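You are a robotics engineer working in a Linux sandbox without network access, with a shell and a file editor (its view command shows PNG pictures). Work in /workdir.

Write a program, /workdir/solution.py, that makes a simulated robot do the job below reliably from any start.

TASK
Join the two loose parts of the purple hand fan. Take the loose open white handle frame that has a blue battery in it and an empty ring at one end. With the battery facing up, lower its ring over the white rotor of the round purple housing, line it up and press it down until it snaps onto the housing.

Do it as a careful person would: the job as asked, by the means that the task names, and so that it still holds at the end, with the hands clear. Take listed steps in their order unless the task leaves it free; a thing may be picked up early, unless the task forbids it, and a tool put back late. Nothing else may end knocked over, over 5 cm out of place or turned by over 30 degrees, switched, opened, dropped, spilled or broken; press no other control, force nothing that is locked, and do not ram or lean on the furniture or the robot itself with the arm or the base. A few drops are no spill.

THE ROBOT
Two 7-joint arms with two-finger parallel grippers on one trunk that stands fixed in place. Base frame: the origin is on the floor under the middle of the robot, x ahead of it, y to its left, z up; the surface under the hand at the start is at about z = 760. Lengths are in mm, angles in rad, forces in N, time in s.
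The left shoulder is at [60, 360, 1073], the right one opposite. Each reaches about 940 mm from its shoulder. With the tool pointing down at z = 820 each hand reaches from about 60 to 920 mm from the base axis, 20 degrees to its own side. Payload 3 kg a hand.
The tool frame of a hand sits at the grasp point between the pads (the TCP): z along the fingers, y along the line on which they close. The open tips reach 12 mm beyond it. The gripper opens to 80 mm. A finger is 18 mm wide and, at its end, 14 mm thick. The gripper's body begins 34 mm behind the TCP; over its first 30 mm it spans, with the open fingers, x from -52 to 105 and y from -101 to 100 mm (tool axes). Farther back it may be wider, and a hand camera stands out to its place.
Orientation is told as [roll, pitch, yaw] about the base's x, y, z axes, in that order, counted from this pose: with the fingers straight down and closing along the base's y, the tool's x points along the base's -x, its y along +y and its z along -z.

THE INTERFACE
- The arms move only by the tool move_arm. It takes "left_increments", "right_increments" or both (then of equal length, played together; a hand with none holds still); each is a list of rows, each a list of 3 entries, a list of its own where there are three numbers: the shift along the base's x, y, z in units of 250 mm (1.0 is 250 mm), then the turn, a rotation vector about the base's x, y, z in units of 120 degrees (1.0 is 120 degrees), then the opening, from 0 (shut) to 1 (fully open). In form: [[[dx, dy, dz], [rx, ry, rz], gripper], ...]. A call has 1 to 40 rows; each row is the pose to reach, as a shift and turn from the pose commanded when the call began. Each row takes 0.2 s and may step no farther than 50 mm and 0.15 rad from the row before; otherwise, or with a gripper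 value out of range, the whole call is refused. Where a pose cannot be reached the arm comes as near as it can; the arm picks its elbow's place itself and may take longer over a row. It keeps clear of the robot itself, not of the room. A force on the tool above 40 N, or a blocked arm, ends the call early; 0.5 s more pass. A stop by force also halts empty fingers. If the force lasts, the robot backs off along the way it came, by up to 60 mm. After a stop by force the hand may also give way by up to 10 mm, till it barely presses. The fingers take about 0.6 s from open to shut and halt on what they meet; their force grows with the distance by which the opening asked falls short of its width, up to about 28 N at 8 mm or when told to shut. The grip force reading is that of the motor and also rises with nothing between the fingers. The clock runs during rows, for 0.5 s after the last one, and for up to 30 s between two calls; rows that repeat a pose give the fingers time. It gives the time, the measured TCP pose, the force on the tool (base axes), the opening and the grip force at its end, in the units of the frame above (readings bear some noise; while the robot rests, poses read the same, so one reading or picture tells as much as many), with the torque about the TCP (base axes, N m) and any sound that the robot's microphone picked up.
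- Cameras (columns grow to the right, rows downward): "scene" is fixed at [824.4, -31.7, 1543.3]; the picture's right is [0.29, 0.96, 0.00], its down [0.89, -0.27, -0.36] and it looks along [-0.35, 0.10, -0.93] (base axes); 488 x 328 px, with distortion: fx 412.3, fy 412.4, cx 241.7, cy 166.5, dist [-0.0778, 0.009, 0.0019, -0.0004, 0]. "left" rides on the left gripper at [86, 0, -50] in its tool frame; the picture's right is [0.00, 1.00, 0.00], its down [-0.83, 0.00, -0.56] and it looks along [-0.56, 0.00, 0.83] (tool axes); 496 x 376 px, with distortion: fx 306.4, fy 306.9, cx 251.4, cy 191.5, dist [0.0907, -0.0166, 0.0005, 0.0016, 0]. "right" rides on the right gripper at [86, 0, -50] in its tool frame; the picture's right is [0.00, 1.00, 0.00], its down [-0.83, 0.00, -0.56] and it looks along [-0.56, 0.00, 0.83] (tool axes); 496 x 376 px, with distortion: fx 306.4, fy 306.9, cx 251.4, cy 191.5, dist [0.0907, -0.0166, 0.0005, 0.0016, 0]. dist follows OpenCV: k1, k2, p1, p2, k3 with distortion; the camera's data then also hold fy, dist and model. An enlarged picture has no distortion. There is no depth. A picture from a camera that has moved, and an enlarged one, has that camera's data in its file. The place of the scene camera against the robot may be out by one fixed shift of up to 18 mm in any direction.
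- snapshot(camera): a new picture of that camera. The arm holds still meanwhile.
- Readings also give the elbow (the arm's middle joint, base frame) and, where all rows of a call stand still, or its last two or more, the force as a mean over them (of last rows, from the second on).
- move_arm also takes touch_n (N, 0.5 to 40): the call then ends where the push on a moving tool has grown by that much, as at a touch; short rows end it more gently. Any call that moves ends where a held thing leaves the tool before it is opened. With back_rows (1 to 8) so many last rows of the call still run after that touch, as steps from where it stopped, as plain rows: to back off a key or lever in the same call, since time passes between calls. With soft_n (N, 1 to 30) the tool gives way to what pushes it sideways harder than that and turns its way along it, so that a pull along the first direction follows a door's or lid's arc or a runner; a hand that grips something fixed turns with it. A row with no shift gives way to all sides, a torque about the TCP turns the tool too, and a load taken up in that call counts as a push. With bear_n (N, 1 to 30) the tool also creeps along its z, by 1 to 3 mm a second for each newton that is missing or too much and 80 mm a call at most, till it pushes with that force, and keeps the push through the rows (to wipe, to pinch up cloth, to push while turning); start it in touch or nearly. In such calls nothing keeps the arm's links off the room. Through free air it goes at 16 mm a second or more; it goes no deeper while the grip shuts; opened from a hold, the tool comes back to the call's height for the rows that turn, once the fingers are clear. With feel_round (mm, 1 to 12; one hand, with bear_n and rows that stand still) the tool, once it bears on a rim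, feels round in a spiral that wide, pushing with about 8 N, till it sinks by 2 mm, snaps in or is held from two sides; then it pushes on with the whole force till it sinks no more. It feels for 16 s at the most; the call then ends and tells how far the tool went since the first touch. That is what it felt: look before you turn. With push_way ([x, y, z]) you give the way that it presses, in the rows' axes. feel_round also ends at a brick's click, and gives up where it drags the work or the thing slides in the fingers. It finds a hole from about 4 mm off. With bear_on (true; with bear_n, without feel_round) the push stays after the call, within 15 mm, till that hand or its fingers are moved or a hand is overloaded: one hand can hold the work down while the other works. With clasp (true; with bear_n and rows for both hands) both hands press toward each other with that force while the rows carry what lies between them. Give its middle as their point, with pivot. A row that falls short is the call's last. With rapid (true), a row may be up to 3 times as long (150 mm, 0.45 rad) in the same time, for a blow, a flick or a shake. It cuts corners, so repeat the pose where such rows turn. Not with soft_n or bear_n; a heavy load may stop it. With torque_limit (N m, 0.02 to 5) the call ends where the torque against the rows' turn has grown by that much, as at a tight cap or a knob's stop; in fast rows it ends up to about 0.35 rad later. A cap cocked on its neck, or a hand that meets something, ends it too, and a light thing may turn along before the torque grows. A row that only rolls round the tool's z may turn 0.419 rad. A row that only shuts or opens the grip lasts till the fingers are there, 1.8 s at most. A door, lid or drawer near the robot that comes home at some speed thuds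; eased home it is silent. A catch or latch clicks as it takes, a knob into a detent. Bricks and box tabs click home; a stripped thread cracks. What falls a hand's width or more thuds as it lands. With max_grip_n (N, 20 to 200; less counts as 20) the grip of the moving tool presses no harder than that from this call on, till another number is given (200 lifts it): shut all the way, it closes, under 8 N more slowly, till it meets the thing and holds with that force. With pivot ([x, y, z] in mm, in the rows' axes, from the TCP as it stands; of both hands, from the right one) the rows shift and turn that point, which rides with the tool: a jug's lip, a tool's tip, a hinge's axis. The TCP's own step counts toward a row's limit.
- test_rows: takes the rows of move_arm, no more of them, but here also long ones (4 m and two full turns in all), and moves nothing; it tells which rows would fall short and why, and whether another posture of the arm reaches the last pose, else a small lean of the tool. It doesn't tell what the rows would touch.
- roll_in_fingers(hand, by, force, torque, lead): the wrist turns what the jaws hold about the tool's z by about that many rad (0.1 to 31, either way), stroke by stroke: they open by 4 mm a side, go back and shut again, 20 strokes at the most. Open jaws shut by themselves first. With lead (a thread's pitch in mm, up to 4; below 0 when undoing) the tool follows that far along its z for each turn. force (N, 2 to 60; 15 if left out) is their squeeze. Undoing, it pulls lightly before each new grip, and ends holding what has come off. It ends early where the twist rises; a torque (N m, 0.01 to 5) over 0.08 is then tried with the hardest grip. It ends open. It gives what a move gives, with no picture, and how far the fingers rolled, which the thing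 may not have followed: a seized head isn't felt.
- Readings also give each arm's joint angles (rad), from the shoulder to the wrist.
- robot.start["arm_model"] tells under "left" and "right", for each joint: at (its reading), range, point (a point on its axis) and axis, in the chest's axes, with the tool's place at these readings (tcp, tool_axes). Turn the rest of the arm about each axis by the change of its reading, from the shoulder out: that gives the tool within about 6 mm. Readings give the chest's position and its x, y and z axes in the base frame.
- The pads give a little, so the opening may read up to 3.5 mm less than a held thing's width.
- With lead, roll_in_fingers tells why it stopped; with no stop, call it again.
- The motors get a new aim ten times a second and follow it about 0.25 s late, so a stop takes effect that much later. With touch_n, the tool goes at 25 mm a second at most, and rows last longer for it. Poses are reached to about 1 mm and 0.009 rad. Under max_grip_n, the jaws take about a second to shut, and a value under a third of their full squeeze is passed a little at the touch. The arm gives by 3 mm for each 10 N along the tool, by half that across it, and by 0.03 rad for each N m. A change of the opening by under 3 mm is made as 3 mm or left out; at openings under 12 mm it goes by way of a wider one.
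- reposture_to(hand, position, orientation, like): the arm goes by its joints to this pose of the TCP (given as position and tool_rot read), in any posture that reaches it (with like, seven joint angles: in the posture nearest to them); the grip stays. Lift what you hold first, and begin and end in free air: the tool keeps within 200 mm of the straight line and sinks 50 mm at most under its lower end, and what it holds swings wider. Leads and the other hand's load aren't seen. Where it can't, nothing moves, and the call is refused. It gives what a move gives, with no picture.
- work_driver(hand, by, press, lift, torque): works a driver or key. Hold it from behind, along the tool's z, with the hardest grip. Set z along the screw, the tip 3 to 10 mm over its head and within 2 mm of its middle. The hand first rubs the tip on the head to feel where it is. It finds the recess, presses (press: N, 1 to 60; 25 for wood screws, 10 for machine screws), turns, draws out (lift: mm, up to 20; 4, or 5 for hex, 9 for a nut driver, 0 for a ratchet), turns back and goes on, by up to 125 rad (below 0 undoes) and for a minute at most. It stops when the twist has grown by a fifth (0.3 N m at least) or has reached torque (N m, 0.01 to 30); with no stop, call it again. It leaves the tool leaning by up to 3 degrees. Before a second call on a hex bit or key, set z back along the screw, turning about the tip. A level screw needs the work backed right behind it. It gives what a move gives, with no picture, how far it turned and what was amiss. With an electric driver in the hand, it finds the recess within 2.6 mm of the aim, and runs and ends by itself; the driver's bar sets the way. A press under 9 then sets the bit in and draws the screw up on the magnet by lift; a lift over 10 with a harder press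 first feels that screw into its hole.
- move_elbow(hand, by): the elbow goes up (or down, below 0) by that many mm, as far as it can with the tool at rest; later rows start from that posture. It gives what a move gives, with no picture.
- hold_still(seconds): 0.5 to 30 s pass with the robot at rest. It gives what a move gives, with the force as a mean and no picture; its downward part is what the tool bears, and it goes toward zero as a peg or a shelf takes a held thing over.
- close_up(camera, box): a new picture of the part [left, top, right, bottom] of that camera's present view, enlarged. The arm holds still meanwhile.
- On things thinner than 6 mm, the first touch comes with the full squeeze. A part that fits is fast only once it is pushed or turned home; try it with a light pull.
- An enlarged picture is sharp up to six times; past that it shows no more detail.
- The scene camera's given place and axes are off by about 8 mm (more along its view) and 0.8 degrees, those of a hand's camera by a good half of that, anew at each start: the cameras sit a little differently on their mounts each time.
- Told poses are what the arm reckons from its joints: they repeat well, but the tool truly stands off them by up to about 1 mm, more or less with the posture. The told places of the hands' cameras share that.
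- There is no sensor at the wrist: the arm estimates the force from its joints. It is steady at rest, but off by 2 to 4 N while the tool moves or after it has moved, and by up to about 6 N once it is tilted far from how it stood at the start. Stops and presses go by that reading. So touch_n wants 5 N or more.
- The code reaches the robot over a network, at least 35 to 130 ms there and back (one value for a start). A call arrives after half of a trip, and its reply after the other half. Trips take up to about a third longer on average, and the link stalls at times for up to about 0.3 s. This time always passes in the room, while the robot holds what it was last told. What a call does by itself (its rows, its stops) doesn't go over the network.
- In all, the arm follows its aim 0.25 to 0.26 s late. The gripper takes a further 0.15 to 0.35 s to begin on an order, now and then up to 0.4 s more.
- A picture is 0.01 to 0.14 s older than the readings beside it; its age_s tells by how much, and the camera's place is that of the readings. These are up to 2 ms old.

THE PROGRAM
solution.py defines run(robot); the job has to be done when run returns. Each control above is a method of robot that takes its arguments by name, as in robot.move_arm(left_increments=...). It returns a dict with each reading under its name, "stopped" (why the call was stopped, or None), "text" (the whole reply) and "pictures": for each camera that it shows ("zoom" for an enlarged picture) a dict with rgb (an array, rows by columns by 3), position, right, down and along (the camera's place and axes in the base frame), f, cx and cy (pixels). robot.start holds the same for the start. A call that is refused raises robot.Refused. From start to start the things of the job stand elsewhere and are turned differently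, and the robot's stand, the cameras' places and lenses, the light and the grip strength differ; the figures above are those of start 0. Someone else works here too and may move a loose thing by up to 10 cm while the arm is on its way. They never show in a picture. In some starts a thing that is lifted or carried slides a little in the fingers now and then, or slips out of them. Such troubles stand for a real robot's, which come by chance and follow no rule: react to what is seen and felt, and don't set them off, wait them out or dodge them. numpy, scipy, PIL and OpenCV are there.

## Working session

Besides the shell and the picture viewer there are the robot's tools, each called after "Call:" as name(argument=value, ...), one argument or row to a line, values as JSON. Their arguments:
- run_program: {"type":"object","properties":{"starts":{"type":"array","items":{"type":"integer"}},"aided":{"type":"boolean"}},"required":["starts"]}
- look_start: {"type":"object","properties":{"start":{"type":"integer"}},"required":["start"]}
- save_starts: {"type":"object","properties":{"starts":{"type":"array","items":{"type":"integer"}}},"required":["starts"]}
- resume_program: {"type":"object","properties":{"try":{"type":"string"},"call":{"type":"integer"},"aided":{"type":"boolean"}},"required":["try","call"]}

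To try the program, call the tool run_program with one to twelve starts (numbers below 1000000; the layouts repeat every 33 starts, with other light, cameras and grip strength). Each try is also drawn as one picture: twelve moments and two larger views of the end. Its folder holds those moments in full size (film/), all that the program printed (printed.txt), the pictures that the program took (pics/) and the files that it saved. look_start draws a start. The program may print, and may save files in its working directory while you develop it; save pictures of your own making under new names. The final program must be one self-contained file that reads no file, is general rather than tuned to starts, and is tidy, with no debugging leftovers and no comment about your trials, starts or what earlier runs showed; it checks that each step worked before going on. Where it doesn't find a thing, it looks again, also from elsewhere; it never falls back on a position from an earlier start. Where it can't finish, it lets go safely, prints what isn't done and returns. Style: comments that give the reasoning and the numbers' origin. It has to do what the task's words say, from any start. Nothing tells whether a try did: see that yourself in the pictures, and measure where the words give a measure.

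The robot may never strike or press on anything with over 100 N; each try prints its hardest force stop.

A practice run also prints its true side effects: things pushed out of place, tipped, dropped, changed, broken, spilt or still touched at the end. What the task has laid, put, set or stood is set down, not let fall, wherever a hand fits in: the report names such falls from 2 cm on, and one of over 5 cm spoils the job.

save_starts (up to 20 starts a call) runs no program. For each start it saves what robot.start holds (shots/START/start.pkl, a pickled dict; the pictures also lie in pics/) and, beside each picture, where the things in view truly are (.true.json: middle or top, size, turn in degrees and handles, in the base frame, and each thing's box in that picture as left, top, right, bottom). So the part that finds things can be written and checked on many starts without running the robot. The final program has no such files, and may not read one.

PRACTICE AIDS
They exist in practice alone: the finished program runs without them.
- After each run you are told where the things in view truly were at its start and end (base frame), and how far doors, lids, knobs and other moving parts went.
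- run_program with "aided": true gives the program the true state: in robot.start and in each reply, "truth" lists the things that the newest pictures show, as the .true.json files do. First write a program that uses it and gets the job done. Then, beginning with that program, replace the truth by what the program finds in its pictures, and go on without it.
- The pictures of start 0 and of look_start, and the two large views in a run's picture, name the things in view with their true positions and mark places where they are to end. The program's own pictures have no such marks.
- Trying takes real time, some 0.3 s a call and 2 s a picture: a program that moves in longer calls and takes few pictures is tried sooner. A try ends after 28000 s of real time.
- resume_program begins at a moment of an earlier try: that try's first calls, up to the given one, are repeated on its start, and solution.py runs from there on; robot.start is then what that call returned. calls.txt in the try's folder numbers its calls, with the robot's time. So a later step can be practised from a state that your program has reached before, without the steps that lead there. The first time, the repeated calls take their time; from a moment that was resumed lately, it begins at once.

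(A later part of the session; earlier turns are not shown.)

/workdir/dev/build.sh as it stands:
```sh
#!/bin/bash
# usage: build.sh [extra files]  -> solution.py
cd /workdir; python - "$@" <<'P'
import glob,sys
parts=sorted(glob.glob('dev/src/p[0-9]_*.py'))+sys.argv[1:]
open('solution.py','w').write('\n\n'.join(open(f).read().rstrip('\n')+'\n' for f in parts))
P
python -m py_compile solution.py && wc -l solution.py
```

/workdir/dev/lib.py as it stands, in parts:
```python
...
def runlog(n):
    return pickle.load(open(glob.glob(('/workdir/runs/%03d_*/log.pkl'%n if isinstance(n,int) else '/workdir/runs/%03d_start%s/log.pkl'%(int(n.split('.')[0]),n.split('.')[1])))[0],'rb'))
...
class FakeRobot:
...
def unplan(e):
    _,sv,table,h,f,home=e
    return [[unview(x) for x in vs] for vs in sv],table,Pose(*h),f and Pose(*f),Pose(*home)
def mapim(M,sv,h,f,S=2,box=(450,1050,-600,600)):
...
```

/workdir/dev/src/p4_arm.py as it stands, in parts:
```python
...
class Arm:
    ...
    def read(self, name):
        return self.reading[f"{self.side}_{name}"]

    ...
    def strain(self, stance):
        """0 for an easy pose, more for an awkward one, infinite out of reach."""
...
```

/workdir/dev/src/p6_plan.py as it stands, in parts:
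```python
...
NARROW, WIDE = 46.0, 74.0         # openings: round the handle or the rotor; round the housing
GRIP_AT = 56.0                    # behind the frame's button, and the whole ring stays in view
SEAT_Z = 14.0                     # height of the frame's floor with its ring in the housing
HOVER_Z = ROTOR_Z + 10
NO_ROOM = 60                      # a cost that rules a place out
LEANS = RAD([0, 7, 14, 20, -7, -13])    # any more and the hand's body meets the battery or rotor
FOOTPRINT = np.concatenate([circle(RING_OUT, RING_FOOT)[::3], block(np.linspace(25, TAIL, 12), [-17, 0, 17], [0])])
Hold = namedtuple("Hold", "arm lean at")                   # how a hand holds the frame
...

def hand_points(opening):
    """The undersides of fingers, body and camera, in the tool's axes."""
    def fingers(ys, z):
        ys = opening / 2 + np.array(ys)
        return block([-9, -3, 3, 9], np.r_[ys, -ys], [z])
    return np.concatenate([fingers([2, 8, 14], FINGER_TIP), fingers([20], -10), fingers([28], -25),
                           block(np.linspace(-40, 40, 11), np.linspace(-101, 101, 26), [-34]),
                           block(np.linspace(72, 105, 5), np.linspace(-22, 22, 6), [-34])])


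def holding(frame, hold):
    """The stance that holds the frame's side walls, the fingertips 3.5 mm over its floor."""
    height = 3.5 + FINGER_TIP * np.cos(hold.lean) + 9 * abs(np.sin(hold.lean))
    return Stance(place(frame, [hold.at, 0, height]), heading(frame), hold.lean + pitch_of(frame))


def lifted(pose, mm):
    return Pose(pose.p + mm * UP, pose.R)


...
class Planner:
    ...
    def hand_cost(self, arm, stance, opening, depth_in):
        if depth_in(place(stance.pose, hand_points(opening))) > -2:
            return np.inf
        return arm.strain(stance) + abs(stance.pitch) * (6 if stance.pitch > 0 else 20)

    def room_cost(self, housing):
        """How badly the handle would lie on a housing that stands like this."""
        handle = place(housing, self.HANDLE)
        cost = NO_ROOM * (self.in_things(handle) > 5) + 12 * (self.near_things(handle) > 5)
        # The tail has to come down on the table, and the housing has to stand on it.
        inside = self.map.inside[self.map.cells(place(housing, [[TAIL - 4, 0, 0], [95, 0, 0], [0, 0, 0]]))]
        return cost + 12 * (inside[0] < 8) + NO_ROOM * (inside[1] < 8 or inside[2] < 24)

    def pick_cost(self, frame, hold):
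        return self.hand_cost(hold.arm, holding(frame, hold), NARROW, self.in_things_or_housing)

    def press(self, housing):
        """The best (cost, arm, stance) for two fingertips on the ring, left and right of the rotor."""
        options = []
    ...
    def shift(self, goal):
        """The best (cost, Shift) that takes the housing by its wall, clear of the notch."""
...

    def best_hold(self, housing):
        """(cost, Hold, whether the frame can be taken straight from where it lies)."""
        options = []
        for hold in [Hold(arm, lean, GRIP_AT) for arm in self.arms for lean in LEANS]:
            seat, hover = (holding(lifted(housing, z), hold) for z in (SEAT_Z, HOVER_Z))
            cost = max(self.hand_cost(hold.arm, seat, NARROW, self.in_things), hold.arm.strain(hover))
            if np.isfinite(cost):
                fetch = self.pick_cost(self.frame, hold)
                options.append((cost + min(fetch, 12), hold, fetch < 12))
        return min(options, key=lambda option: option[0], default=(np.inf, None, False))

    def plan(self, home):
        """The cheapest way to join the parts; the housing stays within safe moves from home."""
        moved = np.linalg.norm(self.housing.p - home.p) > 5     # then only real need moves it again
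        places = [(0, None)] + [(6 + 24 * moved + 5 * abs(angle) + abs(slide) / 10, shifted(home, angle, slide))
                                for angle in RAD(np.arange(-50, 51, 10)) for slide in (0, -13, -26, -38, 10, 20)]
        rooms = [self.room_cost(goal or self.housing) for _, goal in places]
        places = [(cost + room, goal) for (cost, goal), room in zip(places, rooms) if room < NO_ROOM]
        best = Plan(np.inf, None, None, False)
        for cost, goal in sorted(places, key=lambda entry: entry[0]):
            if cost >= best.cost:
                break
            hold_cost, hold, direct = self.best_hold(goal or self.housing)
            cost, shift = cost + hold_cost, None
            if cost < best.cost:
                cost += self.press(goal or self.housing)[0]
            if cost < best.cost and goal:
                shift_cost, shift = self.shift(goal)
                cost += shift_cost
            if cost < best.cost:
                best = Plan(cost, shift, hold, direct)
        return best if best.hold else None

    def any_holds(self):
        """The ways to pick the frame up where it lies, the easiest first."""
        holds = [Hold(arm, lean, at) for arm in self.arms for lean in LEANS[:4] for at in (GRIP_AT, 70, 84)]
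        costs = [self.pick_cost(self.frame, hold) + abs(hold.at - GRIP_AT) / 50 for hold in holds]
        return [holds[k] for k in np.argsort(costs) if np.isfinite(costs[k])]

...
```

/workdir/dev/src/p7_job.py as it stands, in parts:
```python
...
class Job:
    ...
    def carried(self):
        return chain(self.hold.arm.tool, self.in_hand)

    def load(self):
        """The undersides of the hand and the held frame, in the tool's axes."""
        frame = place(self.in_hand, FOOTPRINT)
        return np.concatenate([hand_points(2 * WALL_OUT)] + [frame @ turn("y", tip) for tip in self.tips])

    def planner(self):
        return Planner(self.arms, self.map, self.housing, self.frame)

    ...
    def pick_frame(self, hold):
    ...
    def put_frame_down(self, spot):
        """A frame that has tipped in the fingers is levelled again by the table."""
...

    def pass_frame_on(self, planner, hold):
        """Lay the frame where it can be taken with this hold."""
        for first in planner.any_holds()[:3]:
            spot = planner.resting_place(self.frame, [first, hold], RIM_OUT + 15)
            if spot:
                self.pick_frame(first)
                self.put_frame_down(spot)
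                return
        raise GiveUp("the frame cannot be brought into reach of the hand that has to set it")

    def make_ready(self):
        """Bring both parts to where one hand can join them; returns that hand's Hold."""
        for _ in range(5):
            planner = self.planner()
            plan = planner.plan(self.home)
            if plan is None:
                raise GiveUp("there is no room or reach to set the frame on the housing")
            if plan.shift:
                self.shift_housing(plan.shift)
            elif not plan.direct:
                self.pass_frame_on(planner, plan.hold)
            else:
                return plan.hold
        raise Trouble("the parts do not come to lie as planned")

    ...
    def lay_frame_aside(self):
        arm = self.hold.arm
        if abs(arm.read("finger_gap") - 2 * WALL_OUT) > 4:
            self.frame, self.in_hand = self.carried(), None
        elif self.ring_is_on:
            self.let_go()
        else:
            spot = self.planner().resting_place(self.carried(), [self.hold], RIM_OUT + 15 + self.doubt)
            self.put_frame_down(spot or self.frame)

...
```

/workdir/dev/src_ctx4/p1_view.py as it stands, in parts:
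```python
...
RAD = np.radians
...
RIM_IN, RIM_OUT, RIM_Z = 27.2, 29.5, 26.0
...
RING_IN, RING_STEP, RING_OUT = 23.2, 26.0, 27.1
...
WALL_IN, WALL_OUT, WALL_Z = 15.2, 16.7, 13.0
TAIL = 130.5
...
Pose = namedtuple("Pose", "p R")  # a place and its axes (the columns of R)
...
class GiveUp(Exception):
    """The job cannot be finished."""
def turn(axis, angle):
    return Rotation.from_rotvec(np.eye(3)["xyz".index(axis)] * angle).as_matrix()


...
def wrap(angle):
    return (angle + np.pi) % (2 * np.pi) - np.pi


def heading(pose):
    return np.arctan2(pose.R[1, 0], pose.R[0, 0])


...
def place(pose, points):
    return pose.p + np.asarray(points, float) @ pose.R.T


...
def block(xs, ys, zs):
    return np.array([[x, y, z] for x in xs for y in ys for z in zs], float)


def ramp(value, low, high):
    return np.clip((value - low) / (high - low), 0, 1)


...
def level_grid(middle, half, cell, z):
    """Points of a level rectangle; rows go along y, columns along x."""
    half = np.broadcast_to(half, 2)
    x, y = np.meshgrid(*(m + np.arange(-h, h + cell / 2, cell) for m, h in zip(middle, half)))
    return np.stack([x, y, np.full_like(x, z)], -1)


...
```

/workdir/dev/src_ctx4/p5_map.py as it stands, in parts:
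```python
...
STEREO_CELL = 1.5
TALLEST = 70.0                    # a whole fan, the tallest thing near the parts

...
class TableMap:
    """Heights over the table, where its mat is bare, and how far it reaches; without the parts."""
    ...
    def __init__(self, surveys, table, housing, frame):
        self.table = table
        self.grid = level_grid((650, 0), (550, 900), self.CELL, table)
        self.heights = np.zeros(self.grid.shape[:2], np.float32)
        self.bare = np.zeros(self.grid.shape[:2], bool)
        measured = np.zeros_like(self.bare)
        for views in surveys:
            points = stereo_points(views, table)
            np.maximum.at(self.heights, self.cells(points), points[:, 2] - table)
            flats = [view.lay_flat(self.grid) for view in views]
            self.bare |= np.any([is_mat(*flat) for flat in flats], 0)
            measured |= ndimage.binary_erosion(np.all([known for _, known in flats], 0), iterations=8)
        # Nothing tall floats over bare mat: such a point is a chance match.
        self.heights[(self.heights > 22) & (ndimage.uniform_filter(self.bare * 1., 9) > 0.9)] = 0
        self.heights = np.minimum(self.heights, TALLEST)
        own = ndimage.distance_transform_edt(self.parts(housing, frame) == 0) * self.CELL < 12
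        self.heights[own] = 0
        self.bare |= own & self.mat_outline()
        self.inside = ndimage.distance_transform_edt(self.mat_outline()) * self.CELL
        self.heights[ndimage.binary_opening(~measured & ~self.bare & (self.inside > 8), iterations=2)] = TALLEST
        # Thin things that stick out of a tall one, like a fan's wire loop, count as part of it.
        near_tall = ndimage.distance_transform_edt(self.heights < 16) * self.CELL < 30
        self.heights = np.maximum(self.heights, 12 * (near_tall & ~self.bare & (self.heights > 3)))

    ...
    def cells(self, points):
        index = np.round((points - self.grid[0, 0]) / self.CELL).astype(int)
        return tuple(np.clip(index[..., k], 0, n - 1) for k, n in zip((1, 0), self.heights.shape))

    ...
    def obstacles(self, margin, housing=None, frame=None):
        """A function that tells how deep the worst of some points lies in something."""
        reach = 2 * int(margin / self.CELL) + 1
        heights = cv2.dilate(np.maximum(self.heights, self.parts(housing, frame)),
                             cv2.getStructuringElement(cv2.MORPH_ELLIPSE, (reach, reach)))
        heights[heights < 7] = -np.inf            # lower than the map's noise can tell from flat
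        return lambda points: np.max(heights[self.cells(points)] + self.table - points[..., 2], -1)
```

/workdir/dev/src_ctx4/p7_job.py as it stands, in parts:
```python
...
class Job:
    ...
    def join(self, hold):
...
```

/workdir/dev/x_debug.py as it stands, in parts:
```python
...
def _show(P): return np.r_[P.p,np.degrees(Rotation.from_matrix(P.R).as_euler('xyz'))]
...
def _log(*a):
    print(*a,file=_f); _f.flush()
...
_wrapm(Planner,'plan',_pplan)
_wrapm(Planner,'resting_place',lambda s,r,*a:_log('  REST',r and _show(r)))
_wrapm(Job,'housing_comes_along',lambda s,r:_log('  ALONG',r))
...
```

```bash
cd /workdir; python - <<'P'
p='dev/src/p5_map.py'; s=open(p).read()
s=s.replace("""        self.heights[own] = 0
""","""        self.heights[own] = 0
        # So is a raised speck that stands alone; even a wire loop gives more cells than that.
        raised = self.heights >= LOWEST
        labels, _ = ndimage.label(ndimage.binary_dilation(raised, iterations=3))
        self.heights[raised & (np.bincount(labels.ravel(), raised.ravel()) < 20)[labels]] = 0
""")
s=s.replace("""TALLEST = 70.0 ""","""LOWEST = 7.0                      # anything lower is lost in the map's noise
TALLEST = 70.0 """)
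s=s.replace("""        heights[heights < 7] = -np.inf            # lower than the map's noise can tell from flat
""","""        heights[heights < LOWEST] = -np.inf
""")
open(p,'w').write(s)

p='dev/src/p6_plan.py'; s=open(p).read()
a=s.index("    def best_hold("); b=s.index("    def plan(")
s=s[:a]+'''    def seating_holds(self, housing):
        """(cost, Hold) for the ways to hold the frame over a housing that stands like this."""
        options = []
        for hold in [Hold(arm, lean, GRIP_AT) for arm in self.arms for lean in LEANS]:
            seat, hover = (holding(lifted(housing, z), hold) for z in (SEAT_Z, HOVER_Z))
            options.append((max(self.hand_cost(hold.arm, seat, NARROW, self.in_things), hold.arm.strain(hover)), hold))
        return cheapest(options)

    def picking_holds(self):
        """(cost, Hold) for the ways to pick the frame up where it lies."""
        holds = [Hold(arm, lean, at) for arm in self.arms for lean in LEANS[:4] for at in (GRIP_AT, 70, 84)]
        return cheapest((self.pick_cost(self.frame, hold) + abs(hold.at - GRIP_AT) / 50, hold) for hold in holds)

    def best_hold(self, housing):
        """(cost, Hold, whether the frame can be taken straight from where it lies)."""
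        options = []
        for cost, hold in self.seating_holds(housing):
            fetch = self.pick_cost(self.frame, hold)
            options.append((cost + min(fetch, DETOUR), hold, fetch < DETOUR))
        return min(options, key=lambda option: option[0], default=(np.inf, None, False))

'''+s[b:]
a=s.index("    def any_holds(")
s=s[:a]+'''    def bare_spots(self, frame, keep_off):
        """(cost, pose) of places near the frame where it could lie, keep_off from the housing."""
        footprint = np.concatenate([block(np.linspace(-34, TAIL + 6, 24), np.linspace(-32, 32, 9), [0]),
                                    block([GRIP_AT - 12, GRIP_AT + 12], [-44, 44], [0])])
        # The frame balances at about 76 mm along it, so the last 25 mm may hang over the table's edge.
        support = block([-RING_OUT, TAIL - 25, TAIL + 10], [-WALL_OUT, WALL_OUT], [0])
        empty = self.map.bare | (self.map.inside < 6)
        middle_now = place(frame, [65, 0, 0])
        middles = level_grid(middle_now, 400, 15, self.map.table).reshape(-1, 3)
        options = []
        for angle in RAD(np.arange(-165, 181, 15)):
            R = turn("z", heading(frame) + angle)
            origins = middles - R @ [65, 0, 0]
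            inside = self.map.inside[self.map.cells(origins[:, None] + support @ R.T)]
            origins, inside = (a[inside[:, :4].min(1) > 4] for a in (origins, inside))
            points = origins[:, None] + footprint @ R.T
            free = (empty[self.map.cells(points)].mean(1) > 0.99) & (self.near_things(points) < 0)
            free &= np.linalg.norm(points - self.housing.p, axis=2).min(1) > keep_off
            costs = (np.linalg.norm((origins + R @ [65, 0, 0] - middle_now)[:, :2], axis=1) / 60 + abs(angle)
                     + 3 * (1 - ramp(inside.min(1), 0, 15)))
            options += [(cost, Pose(origin, R)) for cost, origin in zip(costs[free], origins[free])]
        return cheapest(options)

    def resting_place(self, frame, keep_off, *choices):
        """The best bare spot that one hold out of each choice can reach, and the first of these holds."""
        best = (np.inf, None, None)
        least = sum(choice[0][0] for choice in choices) if all(choices) else np.inf
        for cost, pose in self.bare_spots(frame, keep_off):
            if cost + least >= best[0]:
                break
            picks = []
            for choice in choices:
                picks += cheapest((extra + self.pick_cost(pose, hold) - 6 * abs(hold.lean), hold)
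                                  for extra, hold in choice)[:1]
            if len(picks) == len(choices) and cost + sum(extra for extra, _ in picks) < best[0]:
                best = (cost + sum(extra for extra, _ in picks), pose, picks[0][1])
        return best[1:]
'''
s=s.replace("NO_ROOM = 60                      # a cost that rules a place out\n","DETOUR, NO_ROOM = 12, 60          # costs: of laying the frame down on the way; of a place ruled out\n")
s=s.replace('''def hand_points(''','''def cheapest(options):
    """The possible ones of some (cost, ...), the cheapest first."""
    return sorted((option for option in options if np.isfinite(option[0])), key=lambda option: option[0])


def hand_points(''')
s=s.replace('''    def pick_cost(self, frame, hold):
        return self.hand_cost(hold.arm, holding(frame, hold), NARROW, self.in_things_or_housing)
''','''    def pick_cost(self, frame, hold):
        if np.linalg.norm((place(frame, [hold.at, 0, 0]) - hold.arm.shoulder)[:2]) > 805 + 230 * abs(hold.lean):
            return np.inf                         # plainly too far, which saves working out the posture
        return self.hand_cost(hold.arm, holding(frame, hold), NARROW, self.in_things_or_housing)
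''')
open(p,'w').write(s)

p='dev/src/p7_job.py'; s=open(p).read()
a=s.index("    def pass_frame_on("); b=s.index("    def make_ready(")
s=s[:a]+'''    def pass_frame_on(self, planner):
        """Lay the frame where a hand that can set it on the housing can take it."""
        spot, hold = planner.resting_place(self.frame, RIM_OUT + 15, planner.picking_holds()[:6],
                                           planner.seating_holds(self.housing)[:6])
        if spot is None:
            raise GiveUp("the frame cannot be brought into reach of the hand that has to set it")
        self.pick_frame(hold)
        self.put_frame_down(spot)

'''+s[b:]
s=s.replace("self.pass_frame_on(planner, plan.hold)","self.pass_frame_on(planner)")
s=s.replace("spot = self.planner().resting_place(self.carried(), [self.hold], RIM_OUT + 15 + self.doubt)","spot, _ = self.planner().resting_place(self.carried(), RIM_OUT + 15 + self.doubt, [(0, self.hold)])")
open(p,'w').write(s)
p='dev/x_debug.py'; s=open(p).read()
s=s.replace("_log('  REST',r and _show(r))","_log('  REST',r[0] and (_show(r[0]),r[1].arm.side,round(np.degrees(r[1].lean)),r[1].at))")
open(p,'w').write(s)
P
cat > dev/t_plans.py <<'P'
exec(open('dev/lib.py').read())
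import time
from multiprocessing import Pool
def one(d):
    out=[]
    E=[e for e in pickle.load(open(d+'/log.pkl','rb')) if e[0]=='plan']
    if not E: return d+' no plan'
    sv,table,h,f,home=unplan(E[0]); M=TableMap(sv,table,h,f)
    r=FakeRobot(int(d.split('start')[1])%33); arms=[Arm(r,'left'),Arm(r,'right')]
    t=time.process_time(); s=os.path.basename(d); home=h
    for _ in range(4):
        P=Planner(arms,M,h,f); p=P.plan(home)
        if p is None: s+=' NOPLAN'; break
        if p.shift:
            a,b=p.shift.path[0],p.shift.path[-1]; h=Pose(np.r_[b.p[:2],table],turn('z',b.yaw-a.yaw)@h.R)
            s+=f' shift({p.shift.arm.side[0]},{np.linalg.norm(b.p-a.p):.0f}mm,{np.degrees(b.yaw-a.yaw):.0f}deg,c{p.cost:.0f})'
        elif not p.direct:
            spot,hold=P.resting_place(f,RIM_OUT+15,P.picking_holds()[:6],P.seating_holds(h)[:6])
            if spot is None: s+=' NOREST'; break
            s+=f' relay({hold.arm.side[0]}{np.degrees(hold.lean):.0f}@{hold.at:.0f},{np.linalg.norm(spot.p-f.p):.0f}mm,{np.degrees(wrap(heading(spot)-heading(f))):.0f}deg)'; f=spot
        else: s+=f' join({p.hold.arm.side[0]}{np.degrees(p.hold.lean):.0f},c{p.cost:.0f},room{P.room_cost(h)})'; break
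    return s+f' {time.process_time()-t:.1f}s'
ds=[d for a in sys.argv[1:] for d in sorted(glob.glob('/workdir/runs/%s'%a))]
with Pool(4) as p:
    for l in p.imap(one,ds): print(l)
P
nproc; OMP_NUM_THREADS=1 python dev/t_plans.py '023*' '024*' '026*' '022_start[016]'
```

```text
2
023_start10 join(l7,c5,room0) 0.1s
023_start11 relay(l20@84,202mm,0deg) join(r0,c0,room0) 10.6s
023_start2 shift(r,22mm,50deg,c24) relay(l0@84,65mm,90deg) join(r0,c0,room0) 4.0s
023_start3 relay(l20@84,202mm,0deg) join(r-13,c10,room0) 6.2s
023_start4 shift(r,10mm,20deg,c11) join(l7,c3,room0) 1.4s
023_start5 relay(l14@84,110mm,0deg) join(r0,c0,room0) 7.9s
023_start7 relay(l0@84,67mm,90deg) join(r0,c2,room0) 4.2s
023_start8 relay(l0@84,67mm,90deg) join(r0,c1,room0) 5.3s
024_start12 relay(l7@84,47mm,75deg) join(r7,c18,room12) 15.0s
024_start13 shift(r,12mm,-10deg,c29) relay(l0@84,135mm,-90deg) join(r-13,c13,room0) 17.9s
024_start14 shift(r,20mm,30deg,c27) relay(l7@70,25mm,60deg) join(r0,c1,room0) 5.9s
024_start15 shift(l,10mm,-20deg,c8) join(r0,c0,room0) 0.5s
024_start16 shift(r,10mm,-20deg,c21) relay(l7@84,61mm,75deg) join(r0,c1,room0) 5.6s
024_start17 join(r0,c3,room0) 0.2s
024_start18 shift(r,14mm,30deg,c11) join(l7,c2,room0) 2.2s
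024_start4 shift(r,10mm,20deg,c11) join(l7,c3,room0) 0.9s
026_start10 join(l7,c5,room0) 0.1s
026_start13 shift(r,20mm,0deg,c27) relay(l0@84,135mm,-90deg) join(r-13,c10,room0) 16.0s
026_start14 shift(r,20mm,30deg,c27) relay(l7@70,39mm,75deg) join(r0,c1,room0) 4.5s
026_start19 shift(r,5mm,-10deg,c14) join(l14,c7,room0) 1.1s
026_start20 join(l-7,c5,room0) 0.2s
026_start21 relay(l7@70,64mm,60deg) join(r0,c0,room0) 6.7s
022_start0 shift(l,10mm,20deg,c8) join(r0,c0,room0) 0.7s
022_start1 shift(r,15mm,20deg,c21) relay(l7@70,65mm,90deg) join(r0,c0,room0) 5.1s
022_start6 shift(r,10mm,20deg,c8) join(r0,c0,room0) 0.6s
```

```bash
cd /workdir; cat > dev/t_dbg2.py <<'P'
exec(open('dev/lib.py').read())
ims=[]
for n in sys.argv[1:]:
    E=[e for e in runlog(n) if e[0]=='plan']
    sv,table,h,f,home=unplan(E[0]); M=TableMap(sv,table,h,f)
    r=FakeRobot(int(n.split('.')[1])%33); arms=[Arm(r,'left'),Arm(r,'right')]
    P=Planner(arms,M,h,f); p=P.plan(h); g=h
    if p.shift: a,b=p.shift.path[0],p.shift.path[-1]; g=Pose(np.r_[b.p[:2],table],turn('z',b.yaw-a.yaw)@h.R)
    c=h.p; ims.append(mapim(M,sv,g,g,2,(c[0]-160,c[0]+160,c[1]-180,c[1]+180)))
cv2.imwrite('dev/m.png',np.hstack(ims))
P
python dev/t_dbg2.py 26.14 26.19 26.13
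```

```text
(no output)
```

View /workdir/dev/m.png

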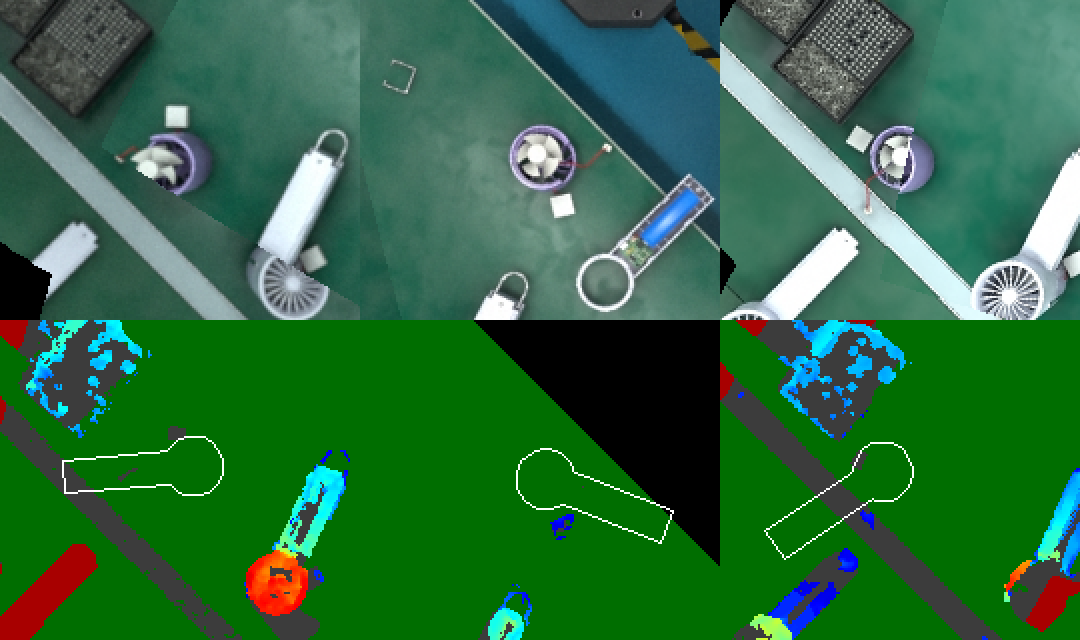

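```bash
cd /workdir; dev/build.sh dev/x_debug.py
```

```text
1551 solution.py
```

Call:
run_program(
  starts=[19,22,23,24,25,26,27,28,29,30,31,32],
  aided=true,
)

```text
start 19: the program ran to its end; ended at 239 s after 105 calls; force stops 0; side effects: none; picture: runs/027_start19/film.png
truly, at the start (base frame, mm): motor housing middle [747.0, -46.0, 773.0], turned 169.0 degrees; square hanging loop middle [664.0, -191.0, 761.0], turned 159.0 degrees; fan rotor middle [747.0, -46.0, 793.0], turned to 0.0 degrees (shut 0.0, open 360.0); screw tray middle [780.0, -325.0, 773.0], turned -131.0 degrees; screw tray middle [705.0, -373.0, 773.0], turned -129.0 degrees; motor lead middle [747.0, -5.0, 775.0]; cooling plate middle [790.0, -30.0, 762.0], turned 103.0 degrees; motor plug middle [734.0, 14.0, 763.0], turned 157.0 degrees; round hanging loop middle [871.0, -77.0, 769.0], turned -115.0 degrees; handle frame middle [950.0, -114.0, 781.0], turned -115.0 degrees; fan button middle [826.0, 27.0, 768.0], slid to -0.0 (shut 0.0, open 1.0); rear shell middle [950.0, -114.0, 793.0], turned -115.0 degrees; handle frame middle [828.0, 49.0, 771.0], turned -135.0 degrees; battery cell middle [803.0, 74.0, 772.0], turned -135.0 degrees; fan rotor middle [995.0, -135.0, 796.0], turned to -0.0 degrees (shut 0.0, open 360.0); hand fan middle [997.0, -136.0, 776.0], turned -115.0 degrees
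truly, at the end (base frame, mm): motor housing middle [746.0, -34.0, 776.0], turned 146.0 degrees; driver bit middle [574.0, -524.0, 778.0], turned to 0.0 degrees (shut 0.0, open 360.0); driver lever middle [484.0, -479.0, 802.0], turned to -0.0 degrees (shut 0.0, open 7.0); electric screwdriver middle [475.0, -475.0, 778.0], turned -116.0 degrees; small screw middle [591.0, -453.0, 761.0], turned -149.0 degrees; small screw middle [591.0, -447.0, 761.0], turned 141.0 degrees; small screw middle [567.0, -436.0, 761.0], turned -166.0 degrees; small screw middle [597.0, -437.0, 761.0], turned -124.0 degrees; small screw middle [559.0, -437.0, 761.0], turned 126.0 degrees; small screw middle [550.0, -436.0, 761.0], turned -162.0 degrees; small screw middle [581.0, -433.0, 761.0], turned 81.0 degrees; small screw middle [590.0, -432.0, 761.0], turned 91.0 degrees; small screw middle [561.0, -430.0, 761.0], turned -26.0 degrees; small screw middle [574.0, -428.0, 761.0], turned -6.0 degrees; small screw middle [563.0, -427.0, 761.0], turned 150.0 degrees; small screw middle [553.0, -427.0, 761.0], turned 115.0 degrees
truly, parts that move: fan rotor turns from 0 (shut) to 360 (open) degrees: 0 at the start, 0 to 0 on the way, 0 at the end; fan button slides from 0 (shut) to 1 (open) mm: -0 at the start, -0 to -0 on the way, -0 at the end; fan rotor turns from 0 (shut) to 360 (open) degrees: -0 at the start, -0 to -0 on the way, -0 at the end; long carton flap turns from 0 (shut) to 180 (open) degrees: 215.6 at the start, 215.6 to 215.6 on the way, 215.6 at the end; fan rotor turns from 0 (shut) to 360 (open) degrees: 0 at the start, 0 to 0 on the way, 0 at the end; fan rotor turns from 0 (shut) to 360 (open) degrees: -0 at the start, -0 to -0 on the way, 0 at the end; outer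 carton flap turns from 0 (shut) to 180 (open) degrees: 213.6 at the start, 213.6 to 213.6 on the way, 213.6 at the end; fan rotor turns from 0 (shut) to 360 (open) degrees: 1.6 at the start, 1.6 to 1.6 on the way, 1.6 at the end
Trouble: the left arm was stopped: stopped in row 14 (left hand): the held thing left the tool; the commanded pose is now the measured one.
The frame is snapped onto the housing.

start 22: the program ran to its end; ended at 113 s after 57 calls; force stops 0; side effects: none; picture: runs/027_start22/film.png
truly, at the start (base frame, mm): motor housing middle [791.0, -320.0, 773.0], turned 83.0 degrees; rear shell middle [263.0, -650.0, 793.0], turned -131.0 degrees; fan rotor middle [301.0, -683.0, 796.0], turned to -0.0 degrees (shut 0.0, open 360.0); rear shell middle [190.0, -709.0, 793.0], turned -138.0 degrees; fan rotor middle [224.0, -746.0, 796.0], turned to -0.0 degrees (shut 0.0, open 360.0); fan button middle [263.0, -673.0, 780.0], slid to -0.0 (shut 0.0, open 1.0); hand fan middle [303.0, -685.0, 776.0], turned -131.0 degrees; handle frame middle [263.0, -650.0, 781.0], turned -131.0 degrees; hand fan middle [225.0, -748.0, 776.0], turned -138.0 degrees; handle frame middle [190.0, -709.0, 781.0], turned -138.0 degrees; air speed tester middle [457.0, -821.0, 778.0], turned -135.0 degrees; driver lever middle [413.0, -550.0, 802.0], turned to -0.0 degrees (shut 0.0, open 7.0); direction slide middle [358.0, -522.0, 799.0], slid to 0.0 (shut 0.0, open 6.0); electric screwdriver middle [405.0, -546.0, 778.0], turned -116.0 degrees; handle frame middle [116.0, -783.0, 781.0], turned -133.0 degrees; battery cell middle [91.0, -760.0, 777.0], turned -133.0 degrees
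truly, at the end (base frame, mm): motor housing middle [779.0, -314.0, 776.0], turned 103.0 degrees; driver bit middle [504.0, -595.0, 778.0], turned to 0.0 degrees (shut 0.0, open 360.0); small screw middle [521.0, -524.0, 761.0], turned -149.0 degrees; small screw middle [521.0, -517.0, 761.0], turned 141.0 degrees; small screw middle [526.0, -507.0, 761.0], turned -124.0 degrees; small screw middle [519.0, -503.0, 761.0], turned 91.0 degrees; driver lever middle [413.0, -550.0, 802.0], turned to -0.0 degrees (shut 0.0, open 7.0); screw tray middle [634.0, -443.0, 773.0], turned -129.0 degrees; electric screwdriver middle [405.0, -546.0, 778.0], turned -116.0 degrees; screw tray middle [709.0, -396.0, 773.0], turned -131.0 degrees; air speed tester middle [457.0, -821.0, 778.0], turned -135.0 degrees; fan rotor middle [782.0, -314.0, 796.0], turned to -0.3 degrees (shut 0.0, open 360.0); rear shell middle [263.0, -650.0, 793.0], turned -131.0 degrees; hand fan middle [303.0, -685.0, 776.0], turned -131.0 degrees; cooling plate middle [802.0, -350.0, 762.0], turned 23.0 degrees; rear shell middle [772.0, 516.0, 663.0], turned 135.0 degrees
truly, parts that move: fan rotor turns from 0 (shut) to 360 (open) degrees: -0 at the start, -0 to -0 on the way, -0 at the end; fan rotor turns from 0 (shut) to 360 (open) degrees: -0 at the start, -0 to -0 on the way, -0 at the end; fan button slides from 0 (shut) to 1 (open) mm: -0 at the start, -0 to -0 on the way, -0 at the end; driver lever turns from 0 (shut) to 7 (open) degrees: -0 at the start, -0 to -0 on the way, -0 at the end; direction slide slides from 0 (shut) to 6 (open) mm: 0 at the start, 0 to 0 on the way, 0 at the end; fan rotor turns from 0 (shut) to 360 (open) degrees: 0 at the start, 0 to 0 on the way, 0 at the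 end; fan rotor turns from 0 (shut) to 360 (open) degrees: -0 at the start, -0 to -0 on the way, -0 at the end; long carton flap turns from 0 (shut) to 180 (open) degrees: 215.6 at the start, 215.6 to 215.6 on the way, 215.6 at the end
The frame is snapped onto the housing.

start 23: the program ran to its end; ended at 66 s after 36 calls; force stops 0; side effects: none; picture: runs/027_start23/film.png
truly, at the start (base frame, mm): motor housing middle [705.0, -83.0, 773.0], turned 151.0 degrees; square hanging loop middle [593.0, -262.0, 761.0], turned 159.0 degrees; fan rotor middle [705.0, -83.0, 793.0], turned to 0.0 degrees (shut 0.0, open 360.0); screw tray middle [709.0, -396.0, 773.0], turned -131.0 degrees; battery cell middle [733.0, 3.0, 772.0], turned -135.0 degrees; motor plug middle [711.0, -22.0, 763.0], turned 139.0 degrees; screw tray middle [634.0, -443.0, 773.0], turned -129.0 degrees; motor lead middle [718.0, -44.0, 775.0]; round hanging loop middle [800.0, -147.0, 769.0], turned -115.0 degrees; cooling plate middle [751.0, -81.0, 762.0], turned 85.0 degrees; handle frame middle [757.0, -22.0, 771.0], turned -135.0 degrees; fan button middle [755.0, -44.0, 768.0], slid to -0.0 (shut 0.0, open 1.0); rear shell middle [879.0, -185.0, 793.0], turned -115.0 degrees; handle frame middle [879.0, -185.0, 781.0], turned -115.0 degrees; fan rotor middle [924.0, -206.0, 796.0], turned to -0.0 degrees (shut 0.0, open 360.0); long carton flap middle [664.0, 336.0, 648.0], turned to 215.6 degrees (shut 0.0, open 180.0)
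truly, at the end (base frame, mm): motor housing middle [706.0, -81.0, 776.0], turned 150.0 degrees; driver bit middle [504.0, -595.0, 778.0], turned to 0.0 degrees (shut 0.0, open 360.0); small screw middle [521.0, -524.0, 761.0], turned -149.0 degrees; small screw middle [521.0, -517.0, 761.0], turned 141.0 degrees; small screw middle [526.0, -507.0, 761.0], turned -124.0 degrees; driver lever middle [413.0, -550.0, 802.0], turned to -0.0 degrees (shut 0.0, open 7.0); screw tray middle [634.0, -443.0, 773.0], turned -129.0 degrees; electric screwdriver middle [405.0, -546.0, 778.0], turned -116.0 degrees; screw tray middle [709.0, -396.0, 773.0], turned -131.0 degrees; air speed tester middle [457.0, -821.0, 778.0], turned -135.0 degrees; rear shell middle [698.0, 587.0, 663.0], turned 135.0 degrees; rear shell middle [676.0, 635.0, 663.0], turned -45.0 degrees; square hanging loop middle [593.0, -262.0, 761.0], turned 159.0 degrees; rear shell middle [772.0, 516.0, 663.0], turned 135.0 degrees; rear shell middle [748.0, 563.0, 663.0], turned -45.0 degrees; rear shell middle [822.0, 493.0, 663.0], turned -44.0 degrees
truly, parts that move: fan rotor turns from 0 (shut) to 360 (open) degrees: 0 at the start, 0 to 0 on the way, 0 at the end; fan button slides from 0 (shut) to 1 (open) mm: -0 at the start, -0 to -0 on the way, -0 at the end; fan rotor turns from 0 (shut) to 360 (open) degrees: -0 at the start, -0 to -0 on the way, -0 at the end; long carton flap turns from 0 (shut) to 180 (open) degrees: 215.6 at the start, 215.6 to 215.6 on the way, 215.6 at the end; fan rotor turns from 0 (shut) to 360 (open) degrees: 0 at the start, -0.1 to 0.1 on the way, 0.1 at the end; driver bit turns from 0 (shut) to 360 (open) degrees: 0 at the start, 0 to 0 on the way, 0 at the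 end; driver lever turns from 0 (shut) to 7 (open) degrees: -0 at the start, -0 to -0 on the way, -0 at the end
The frame is snapped onto the housing.

start 24: the program ran to its end; ended at 200 s after 93 calls; force stops 0; side effects: none; picture: runs/027_start24/film.png
truly, at the start (base frame, mm): motor housing middle [805.0, -283.0, 773.0], turned -124.0 degrees; small screw middle [550.0, -450.0, 761.0], turned 16.0 degrees; driver lever middle [484.0, -550.0, 802.0], turned to -0.0 degrees (shut 0.0, open 7.0); small screw middle [541.0, -480.0, 761.0], turned -159.0 degrees; small screw middle [557.0, -473.0, 761.0], turned 36.0 degrees; small screw middle [560.0, -479.0, 761.0], turned -123.0 degrees; small screw middle [565.0, -477.0, 761.0], turned -109.0 degrees; small screw middle [553.0, -486.0, 761.0], turned -118.0 degrees; small screw middle [540.0, -494.0, 761.0], turned 36.0 degrees; small screw middle [559.0, -488.0, 761.0], turned 50.0 degrees; small screw middle [566.0, -487.0, 761.0], turned 71.0 degrees; small screw middle [553.0, -497.0, 761.0], turned 115.0 degrees; small screw middle [571.0, -487.0, 761.0], turned 28.0 degrees; small screw middle [562.0, -494.0, 761.0], turned -23.0 degrees; small screw middle [563.0, -498.0, 761.0], turned 150.0 degrees; small screw middle [573.0, -494.0, 761.0], turned 142.0 degrees
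truly, at the end (base frame, mm): motor housing middle [804.0, -283.0, 776.0], turned -125.0 degrees; driver lever middle [484.0, -550.0, 802.0], turned to -0.0 degrees (shut 0.0, open 7.0); driver bit middle [574.0, -595.0, 778.0], turned to 0.0 degrees (shut 0.0, open 360.0); small screw middle [591.0, -524.0, 761.0], turned -149.0 degrees; small screw middle [567.0, -507.0, 761.0], turned -166.0 degrees; small screw middle [559.0, -507.0, 761.0], turned 126.0 degrees; small screw middle [581.0, -504.0, 761.0], turned 81.0 degrees; electric screwdriver middle [475.0, -546.0, 778.0], turned -116.0 degrees; small screw middle [550.0, -507.0, 761.0], turned -162.0 degrees; small screw middle [561.0, -501.0, 761.0], turned -26.0 degrees; small screw middle [574.0, -499.0, 761.0], turned -6.0 degrees; small screw middle [563.0, -498.0, 761.0], turned 150.0 degrees; small screw middle [579.0, -493.0, 761.0], turned -67.0 degrees; small screw middle [573.0, -494.0, 761.0], turned 142.0 degrees; small screw middle [562.0, -494.0, 761.0], turned -23.0 degrees; small screw middle [553.0, -497.0, 761.0], turned 115.0 degrees
truly, parts that move: driver lever turns from 0 (shut) to 7 (open) degrees: -0 at the start, -0 to -0 on the way, -0 at the end; fan rotor turns from 0 (shut) to 360 (open) degrees: 0 at the start, 0 to 0 on the way, 0 at the end; fan rotor turns from 0 (shut) to 360 (open) degrees: -0 at the start, -0 to -0 on the way, -0 at the end; fan button slides from 0 (shut) to 1 (open) mm: -0 at the start, -0 to -0 on the way, -0 at the end; fan rotor turns from 0 (shut) to 360 (open) degrees: 0 at the start, -0.1 to 0 on the way, -0.1 at the end; long carton flap turns from 0 (shut) to 180 (open) degrees: 215.6 at the start, 215.6 to 215.6 on the way, 215.6 at the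 end; outer carton flap turns from 0 (shut) to 180 (open) degrees: 213.6 at the start, 213.6 to 213.6 on the way, 213.6 at the end; fan rotor turns from 0 (shut) to 360 (open) degrees: -0.1 at the start, -0.1 to -0.1 on the way, -0.1 at the end
Trouble: the left arm was stopped: out of reach.
The frame is snapped onto the housing.

start 25: the program ran to its end; ended at 47 s after 20 calls; force stops 0; side effects: none; picture: runs/027_start25/film.png
truly, at the start (base frame, mm): motor housing middle [844.0, -304.0, 773.0], turned -38.0 degrees; screw tray middle [634.0, -443.0, 773.0], turned -129.0 degrees; small screw middle [486.0, -473.0, 761.0], turned 36.0 degrees; small screw middle [494.0, -477.0, 761.0], turned -109.0 degrees; small screw middle [517.0, -492.0, 761.0], turned -94.0 degrees; small screw middle [490.0, -479.0, 761.0], turned -123.0 degrees; small screw middle [500.0, -487.0, 761.0], turned 28.0 degrees; small screw middle [495.0, -487.0, 761.0], turned 71.0 degrees; small screw middle [509.0, -493.0, 761.0], turned -67.0 degrees; small screw middle [502.0, -494.0, 761.0], turned 142.0 degrees; small screw middle [488.0, -488.0, 761.0], turned 50.0 degrees; small screw middle [482.0, -486.0, 761.0], turned -118.0 degrees; small screw middle [503.0, -499.0, 761.0], turned -6.0 degrees; small screw middle [491.0, -494.0, 761.0], turned -23.0 degrees; small screw middle [510.0, -504.0, 761.0], turned 81.0 degrees; small screw middle [492.0, -498.0, 761.0], turned 150.0 degrees
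truly, at the end (base frame, mm): motor housing middle [844.0, -304.0, 773.0], turned -38.0 degrees; driver bit middle [504.0, -595.0, 778.0], turned to 0.0 degrees (shut 0.0, open 360.0); small screw middle [521.0, -524.0, 761.0], turned -149.0 degrees; small screw middle [521.0, -517.0, 761.0], turned 141.0 degrees; small screw middle [526.0, -507.0, 761.0], turned -124.0 degrees; small screw middle [519.0, -503.0, 761.0], turned 91.0 degrees; driver lever middle [413.0, -550.0, 802.0], turned to -0.0 degrees (shut 0.0, open 7.0); screw tray middle [634.0, -443.0, 773.0], turned -129.0 degrees; electric screwdriver middle [405.0, -546.0, 778.0], turned -116.0 degrees; screw tray middle [709.0, -396.0, 773.0], turned -131.0 degrees; air speed tester middle [457.0, -821.0, 778.0], turned -135.0 degrees; vane wheel middle [525.0, -836.0, 783.0], turned to 0.0 degrees (shut 0.0, open 360.0); rear shell middle [263.0, -650.0, 793.0], turned -131.0 degrees; square hanging loop middle [593.0, -262.0, 761.0], turned 159.0 degrees; hand fan middle [303.0, -685.0, 776.0], turned -131.0 degrees; motor plug middle [829.0, -363.0, 763.0], turned -50.0 degrees
truly, parts that move: fan rotor turns from 0 (shut) to 360 (open) degrees: 0 at the start, 0 to 0 on the way, 0 at the end; fan rotor turns from 0 (shut) to 360 (open) degrees: -0 at the start, -0 to -0 on the way, -0 at the end; fan button slides from 0 (shut) to 1 (open) mm: -0 at the start, -0 to -0 on the way, -0 at the end; long carton flap turns from 0 (shut) to 180 (open) degrees: 215.6 at the start, 215.6 to 215.6 on the way, 215.6 at the end; fan rotor turns from 0 (shut) to 360 (open) degrees: -0 at the start, -0 to -0 on the way, 0 at the end; driver bit turns from 0 (shut) to 360 (open) degrees: 0 at the start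, 0 to 0 on the way, 0 at the end; driver lever turns from 0 (shut) to 7 (open) degrees: -0 at the start, -0 to -0 on the way, -0 at the end; vane wheel turns from 0 (shut) to 360 (open) degrees: 0 at the start, 0 to 0 on the way, 0 at the end
Giving up: there is no room or reach to set the frame on the housing.
Not done: the frame is not snapped onto the housing.

start 26: the program ran to its end; ended at 42 s after 20 calls; force stops 0; side effects: none; picture: runs/027_start26/film.png
truly, at the start (base frame, mm): motor housing middle [851.0, -253.0, 773.0], turned 82.0 degrees; screw tray middle [670.0, -408.0, 773.0], turned -129.0 degrees; small screw middle [515.0, -414.0, 761.0], turned 16.0 degrees; small screw middle [521.0, -438.0, 761.0], turned 36.0 degrees; battery cell middle [768.0, 38.0, 772.0], turned -135.0 degrees; small screw middle [525.0, -444.0, 761.0], turned -123.0 degrees; small screw middle [530.0, -451.0, 761.0], turned 71.0 degrees; small screw middle [537.0, -458.0, 761.0], turned 142.0 degrees; small screw middle [523.0, -453.0, 761.0], turned 50.0 degrees; small screw middle [518.0, -451.0, 761.0], turned -118.0 degrees; small screw middle [538.0, -464.0, 761.0], turned -6.0 degrees; small screw middle [527.0, -463.0, 761.0], turned 150.0 degrees; small screw middle [518.0, -462.0, 761.0], turned 115.0 degrees; small screw middle [524.0, -472.0, 761.0], turned 126.0 degrees; small screw middle [515.0, -471.0, 761.0], turned -162.0 degrees; driver lever middle [448.0, -514.0, 802.0], turned to -0.0 degrees (shut 0.0, open 7.0)
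truly, at the end (base frame, mm): motor housing middle [851.0, -253.0, 773.0], turned 82.0 degrees; driver bit middle [539.0, -559.0, 778.0], turned to 0.0 degrees (shut 0.0, open 360.0); driver lever middle [448.0, -514.0, 802.0], turned to -0.0 degrees (shut 0.0, open 7.0); small screw middle [556.0, -489.0, 761.0], turned -149.0 degrees; small screw middle [556.0, -482.0, 761.0], turned 141.0 degrees; small screw middle [562.0, -472.0, 761.0], turned -124.0 degrees; small screw middle [554.0, -468.0, 761.0], turned 91.0 degrees; small screw middle [545.0, -469.0, 761.0], turned 81.0 degrees; small screw middle [532.0, -471.0, 761.0], turned -166.0 degrees; small screw middle [538.0, -464.0, 761.0], turned -6.0 degrees; small screw middle [552.0, -456.0, 761.0], turned -94.0 degrees; small screw middle [544.0, -457.0, 761.0], turned -67.0 degrees; small screw middle [537.0, -458.0, 761.0], turned 142.0 degrees; small screw middle [536.0, -452.0, 761.0], turned 28.0 degrees; electric screwdriver middle [440.0, -510.0, 778.0], turned -116.0 degrees; screw tray middle [670.0, -408.0, 773.0], turned -129.0 degrees
truly, parts that move: driver lever turns from 0 (shut) to 7 (open) degrees: -0 at the start, -0 to -0 on the way, -0 at the end; fan rotor turns from 0 (shut) to 360 (open) degrees: 0 at the start, 0 to 0 on the way, 0 at the end; fan rotor turns from 0 (shut) to 360 (open) degrees: -0 at the start, -0 to -0 on the way, -0 at the end; long carton flap turns from 0 (shut) to 180 (open) degrees: 215.6 at the start, 215.6 to 215.6 on the way, 215.6 at the end; driver bit turns from 0 (shut) to 360 (open) degrees: 0 at the start, 0 to 0 on the way, 0 at the end; fan rotor turns from 0 (shut) to 360 (open) degrees: 0 at the start, 0 to 0 on the way, 0 at the end
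Giving up: there is no room or reach to set the frame on the housing.
Not done: the frame is not snapped onto the housing.

start 27: the program ran to its end; ended at 211 s after 133 calls; force stops 0; side effects: none; picture: runs/027_start27/film.png
truly, at the start (base frame, mm): motor housing middle [716.0, -221.0, 773.0], turned -128.0 degrees; small screw middle [550.0, -379.0, 761.0], turned 16.0 degrees; small screw middle [557.0, -402.0, 761.0], turned 36.0 degrees; small screw middle [565.0, -407.0, 761.0], turned -109.0 degrees; small screw middle [560.0, -408.0, 761.0], turned -123.0 degrees; small screw middle [566.0, -416.0, 761.0], turned 71.0 degrees; small screw middle [571.0, -416.0, 761.0], turned 28.0 degrees; small screw middle [541.0, -409.0, 761.0], turned -159.0 degrees; small screw middle [559.0, -417.0, 761.0], turned 50.0 degrees; small screw middle [553.0, -415.0, 761.0], turned -118.0 degrees; small screw middle [573.0, -423.0, 761.0], turned 142.0 degrees; small screw middle [587.0, -421.0, 761.0], turned -94.0 degrees; small screw middle [579.0, -422.0, 761.0], turned -67.0 degrees; small screw middle [562.0, -423.0, 761.0], turned -23.0 degrees; small screw middle [563.0, -427.0, 761.0], turned 150.0 degrees; small screw middle [574.0, -428.0, 761.0], turned -6.0 degrees
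truly, at the end (base frame, mm): motor housing middle [718.0, -223.0, 773.0], turned -128.0 degrees; driver bit middle [574.0, -524.0, 778.0], turned to 0.0 degrees (shut 0.0, open 360.0); driver lever middle [484.0, -479.0, 802.0], turned to -0.0 degrees (shut 0.0, open 7.0); electric screwdriver middle [475.0, -475.0, 778.0], turned -116.0 degrees; small screw middle [591.0, -453.0, 761.0], turned -149.0 degrees; small screw middle [591.0, -447.0, 761.0], turned 141.0 degrees; small screw middle [567.0, -436.0, 761.0], turned -166.0 degrees; small screw middle [597.0, -437.0, 761.0], turned -124.0 degrees; small screw middle [559.0, -437.0, 761.0], turned 126.0 degrees; small screw middle [550.0, -436.0, 761.0], turned -162.0 degrees; small screw middle [581.0, -433.0, 761.0], turned 81.0 degrees; small screw middle [590.0, -432.0, 761.0], turned 91.0 degrees; small screw middle [561.0, -430.0, 761.0], turned -26.0 degrees; small screw middle [574.0, -428.0, 761.0], turned -6.0 degrees; small screw middle [563.0, -427.0, 761.0], turned 150.0 degrees; small screw middle [553.0, -427.0, 761.0], turned 115.0 degrees
truly, parts that move: fan rotor turns from 0 (shut) to 360 (open) degrees: 0 at the start, -0.1 to 0 on the way, -0 at the end; fan rotor turns from 0 (shut) to 360 (open) degrees: 0 at the start, 0 to 0 on the way, 0 at the end; fan button slides from 0 (shut) to 1 (open) mm: -0 at the start, -0 to -0 on the way, -0 at the end; fan rotor turns from 0 (shut) to 360 (open) degrees: -0 at the start, -0 to -0 on the way, -0 at the end; driver lever turns from 0 (shut) to 7 (open) degrees: -0 at the start, -0 to -0 on the way, -0 at the end; driver bit turns from 0 (shut) to 360 (open) degrees: 0 at the start, 0 to 0 on the way, 0 at the end; long carton flap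 turns from 0 (shut) to 180 (open) degrees: 215.6 at the start, 215.6 to 215.6 on the way, 215.6 at the end; fan rotor turns from 0 (shut) to 360 (open) degrees: -0 at the start, -0 to -0 on the way, -0 at the end
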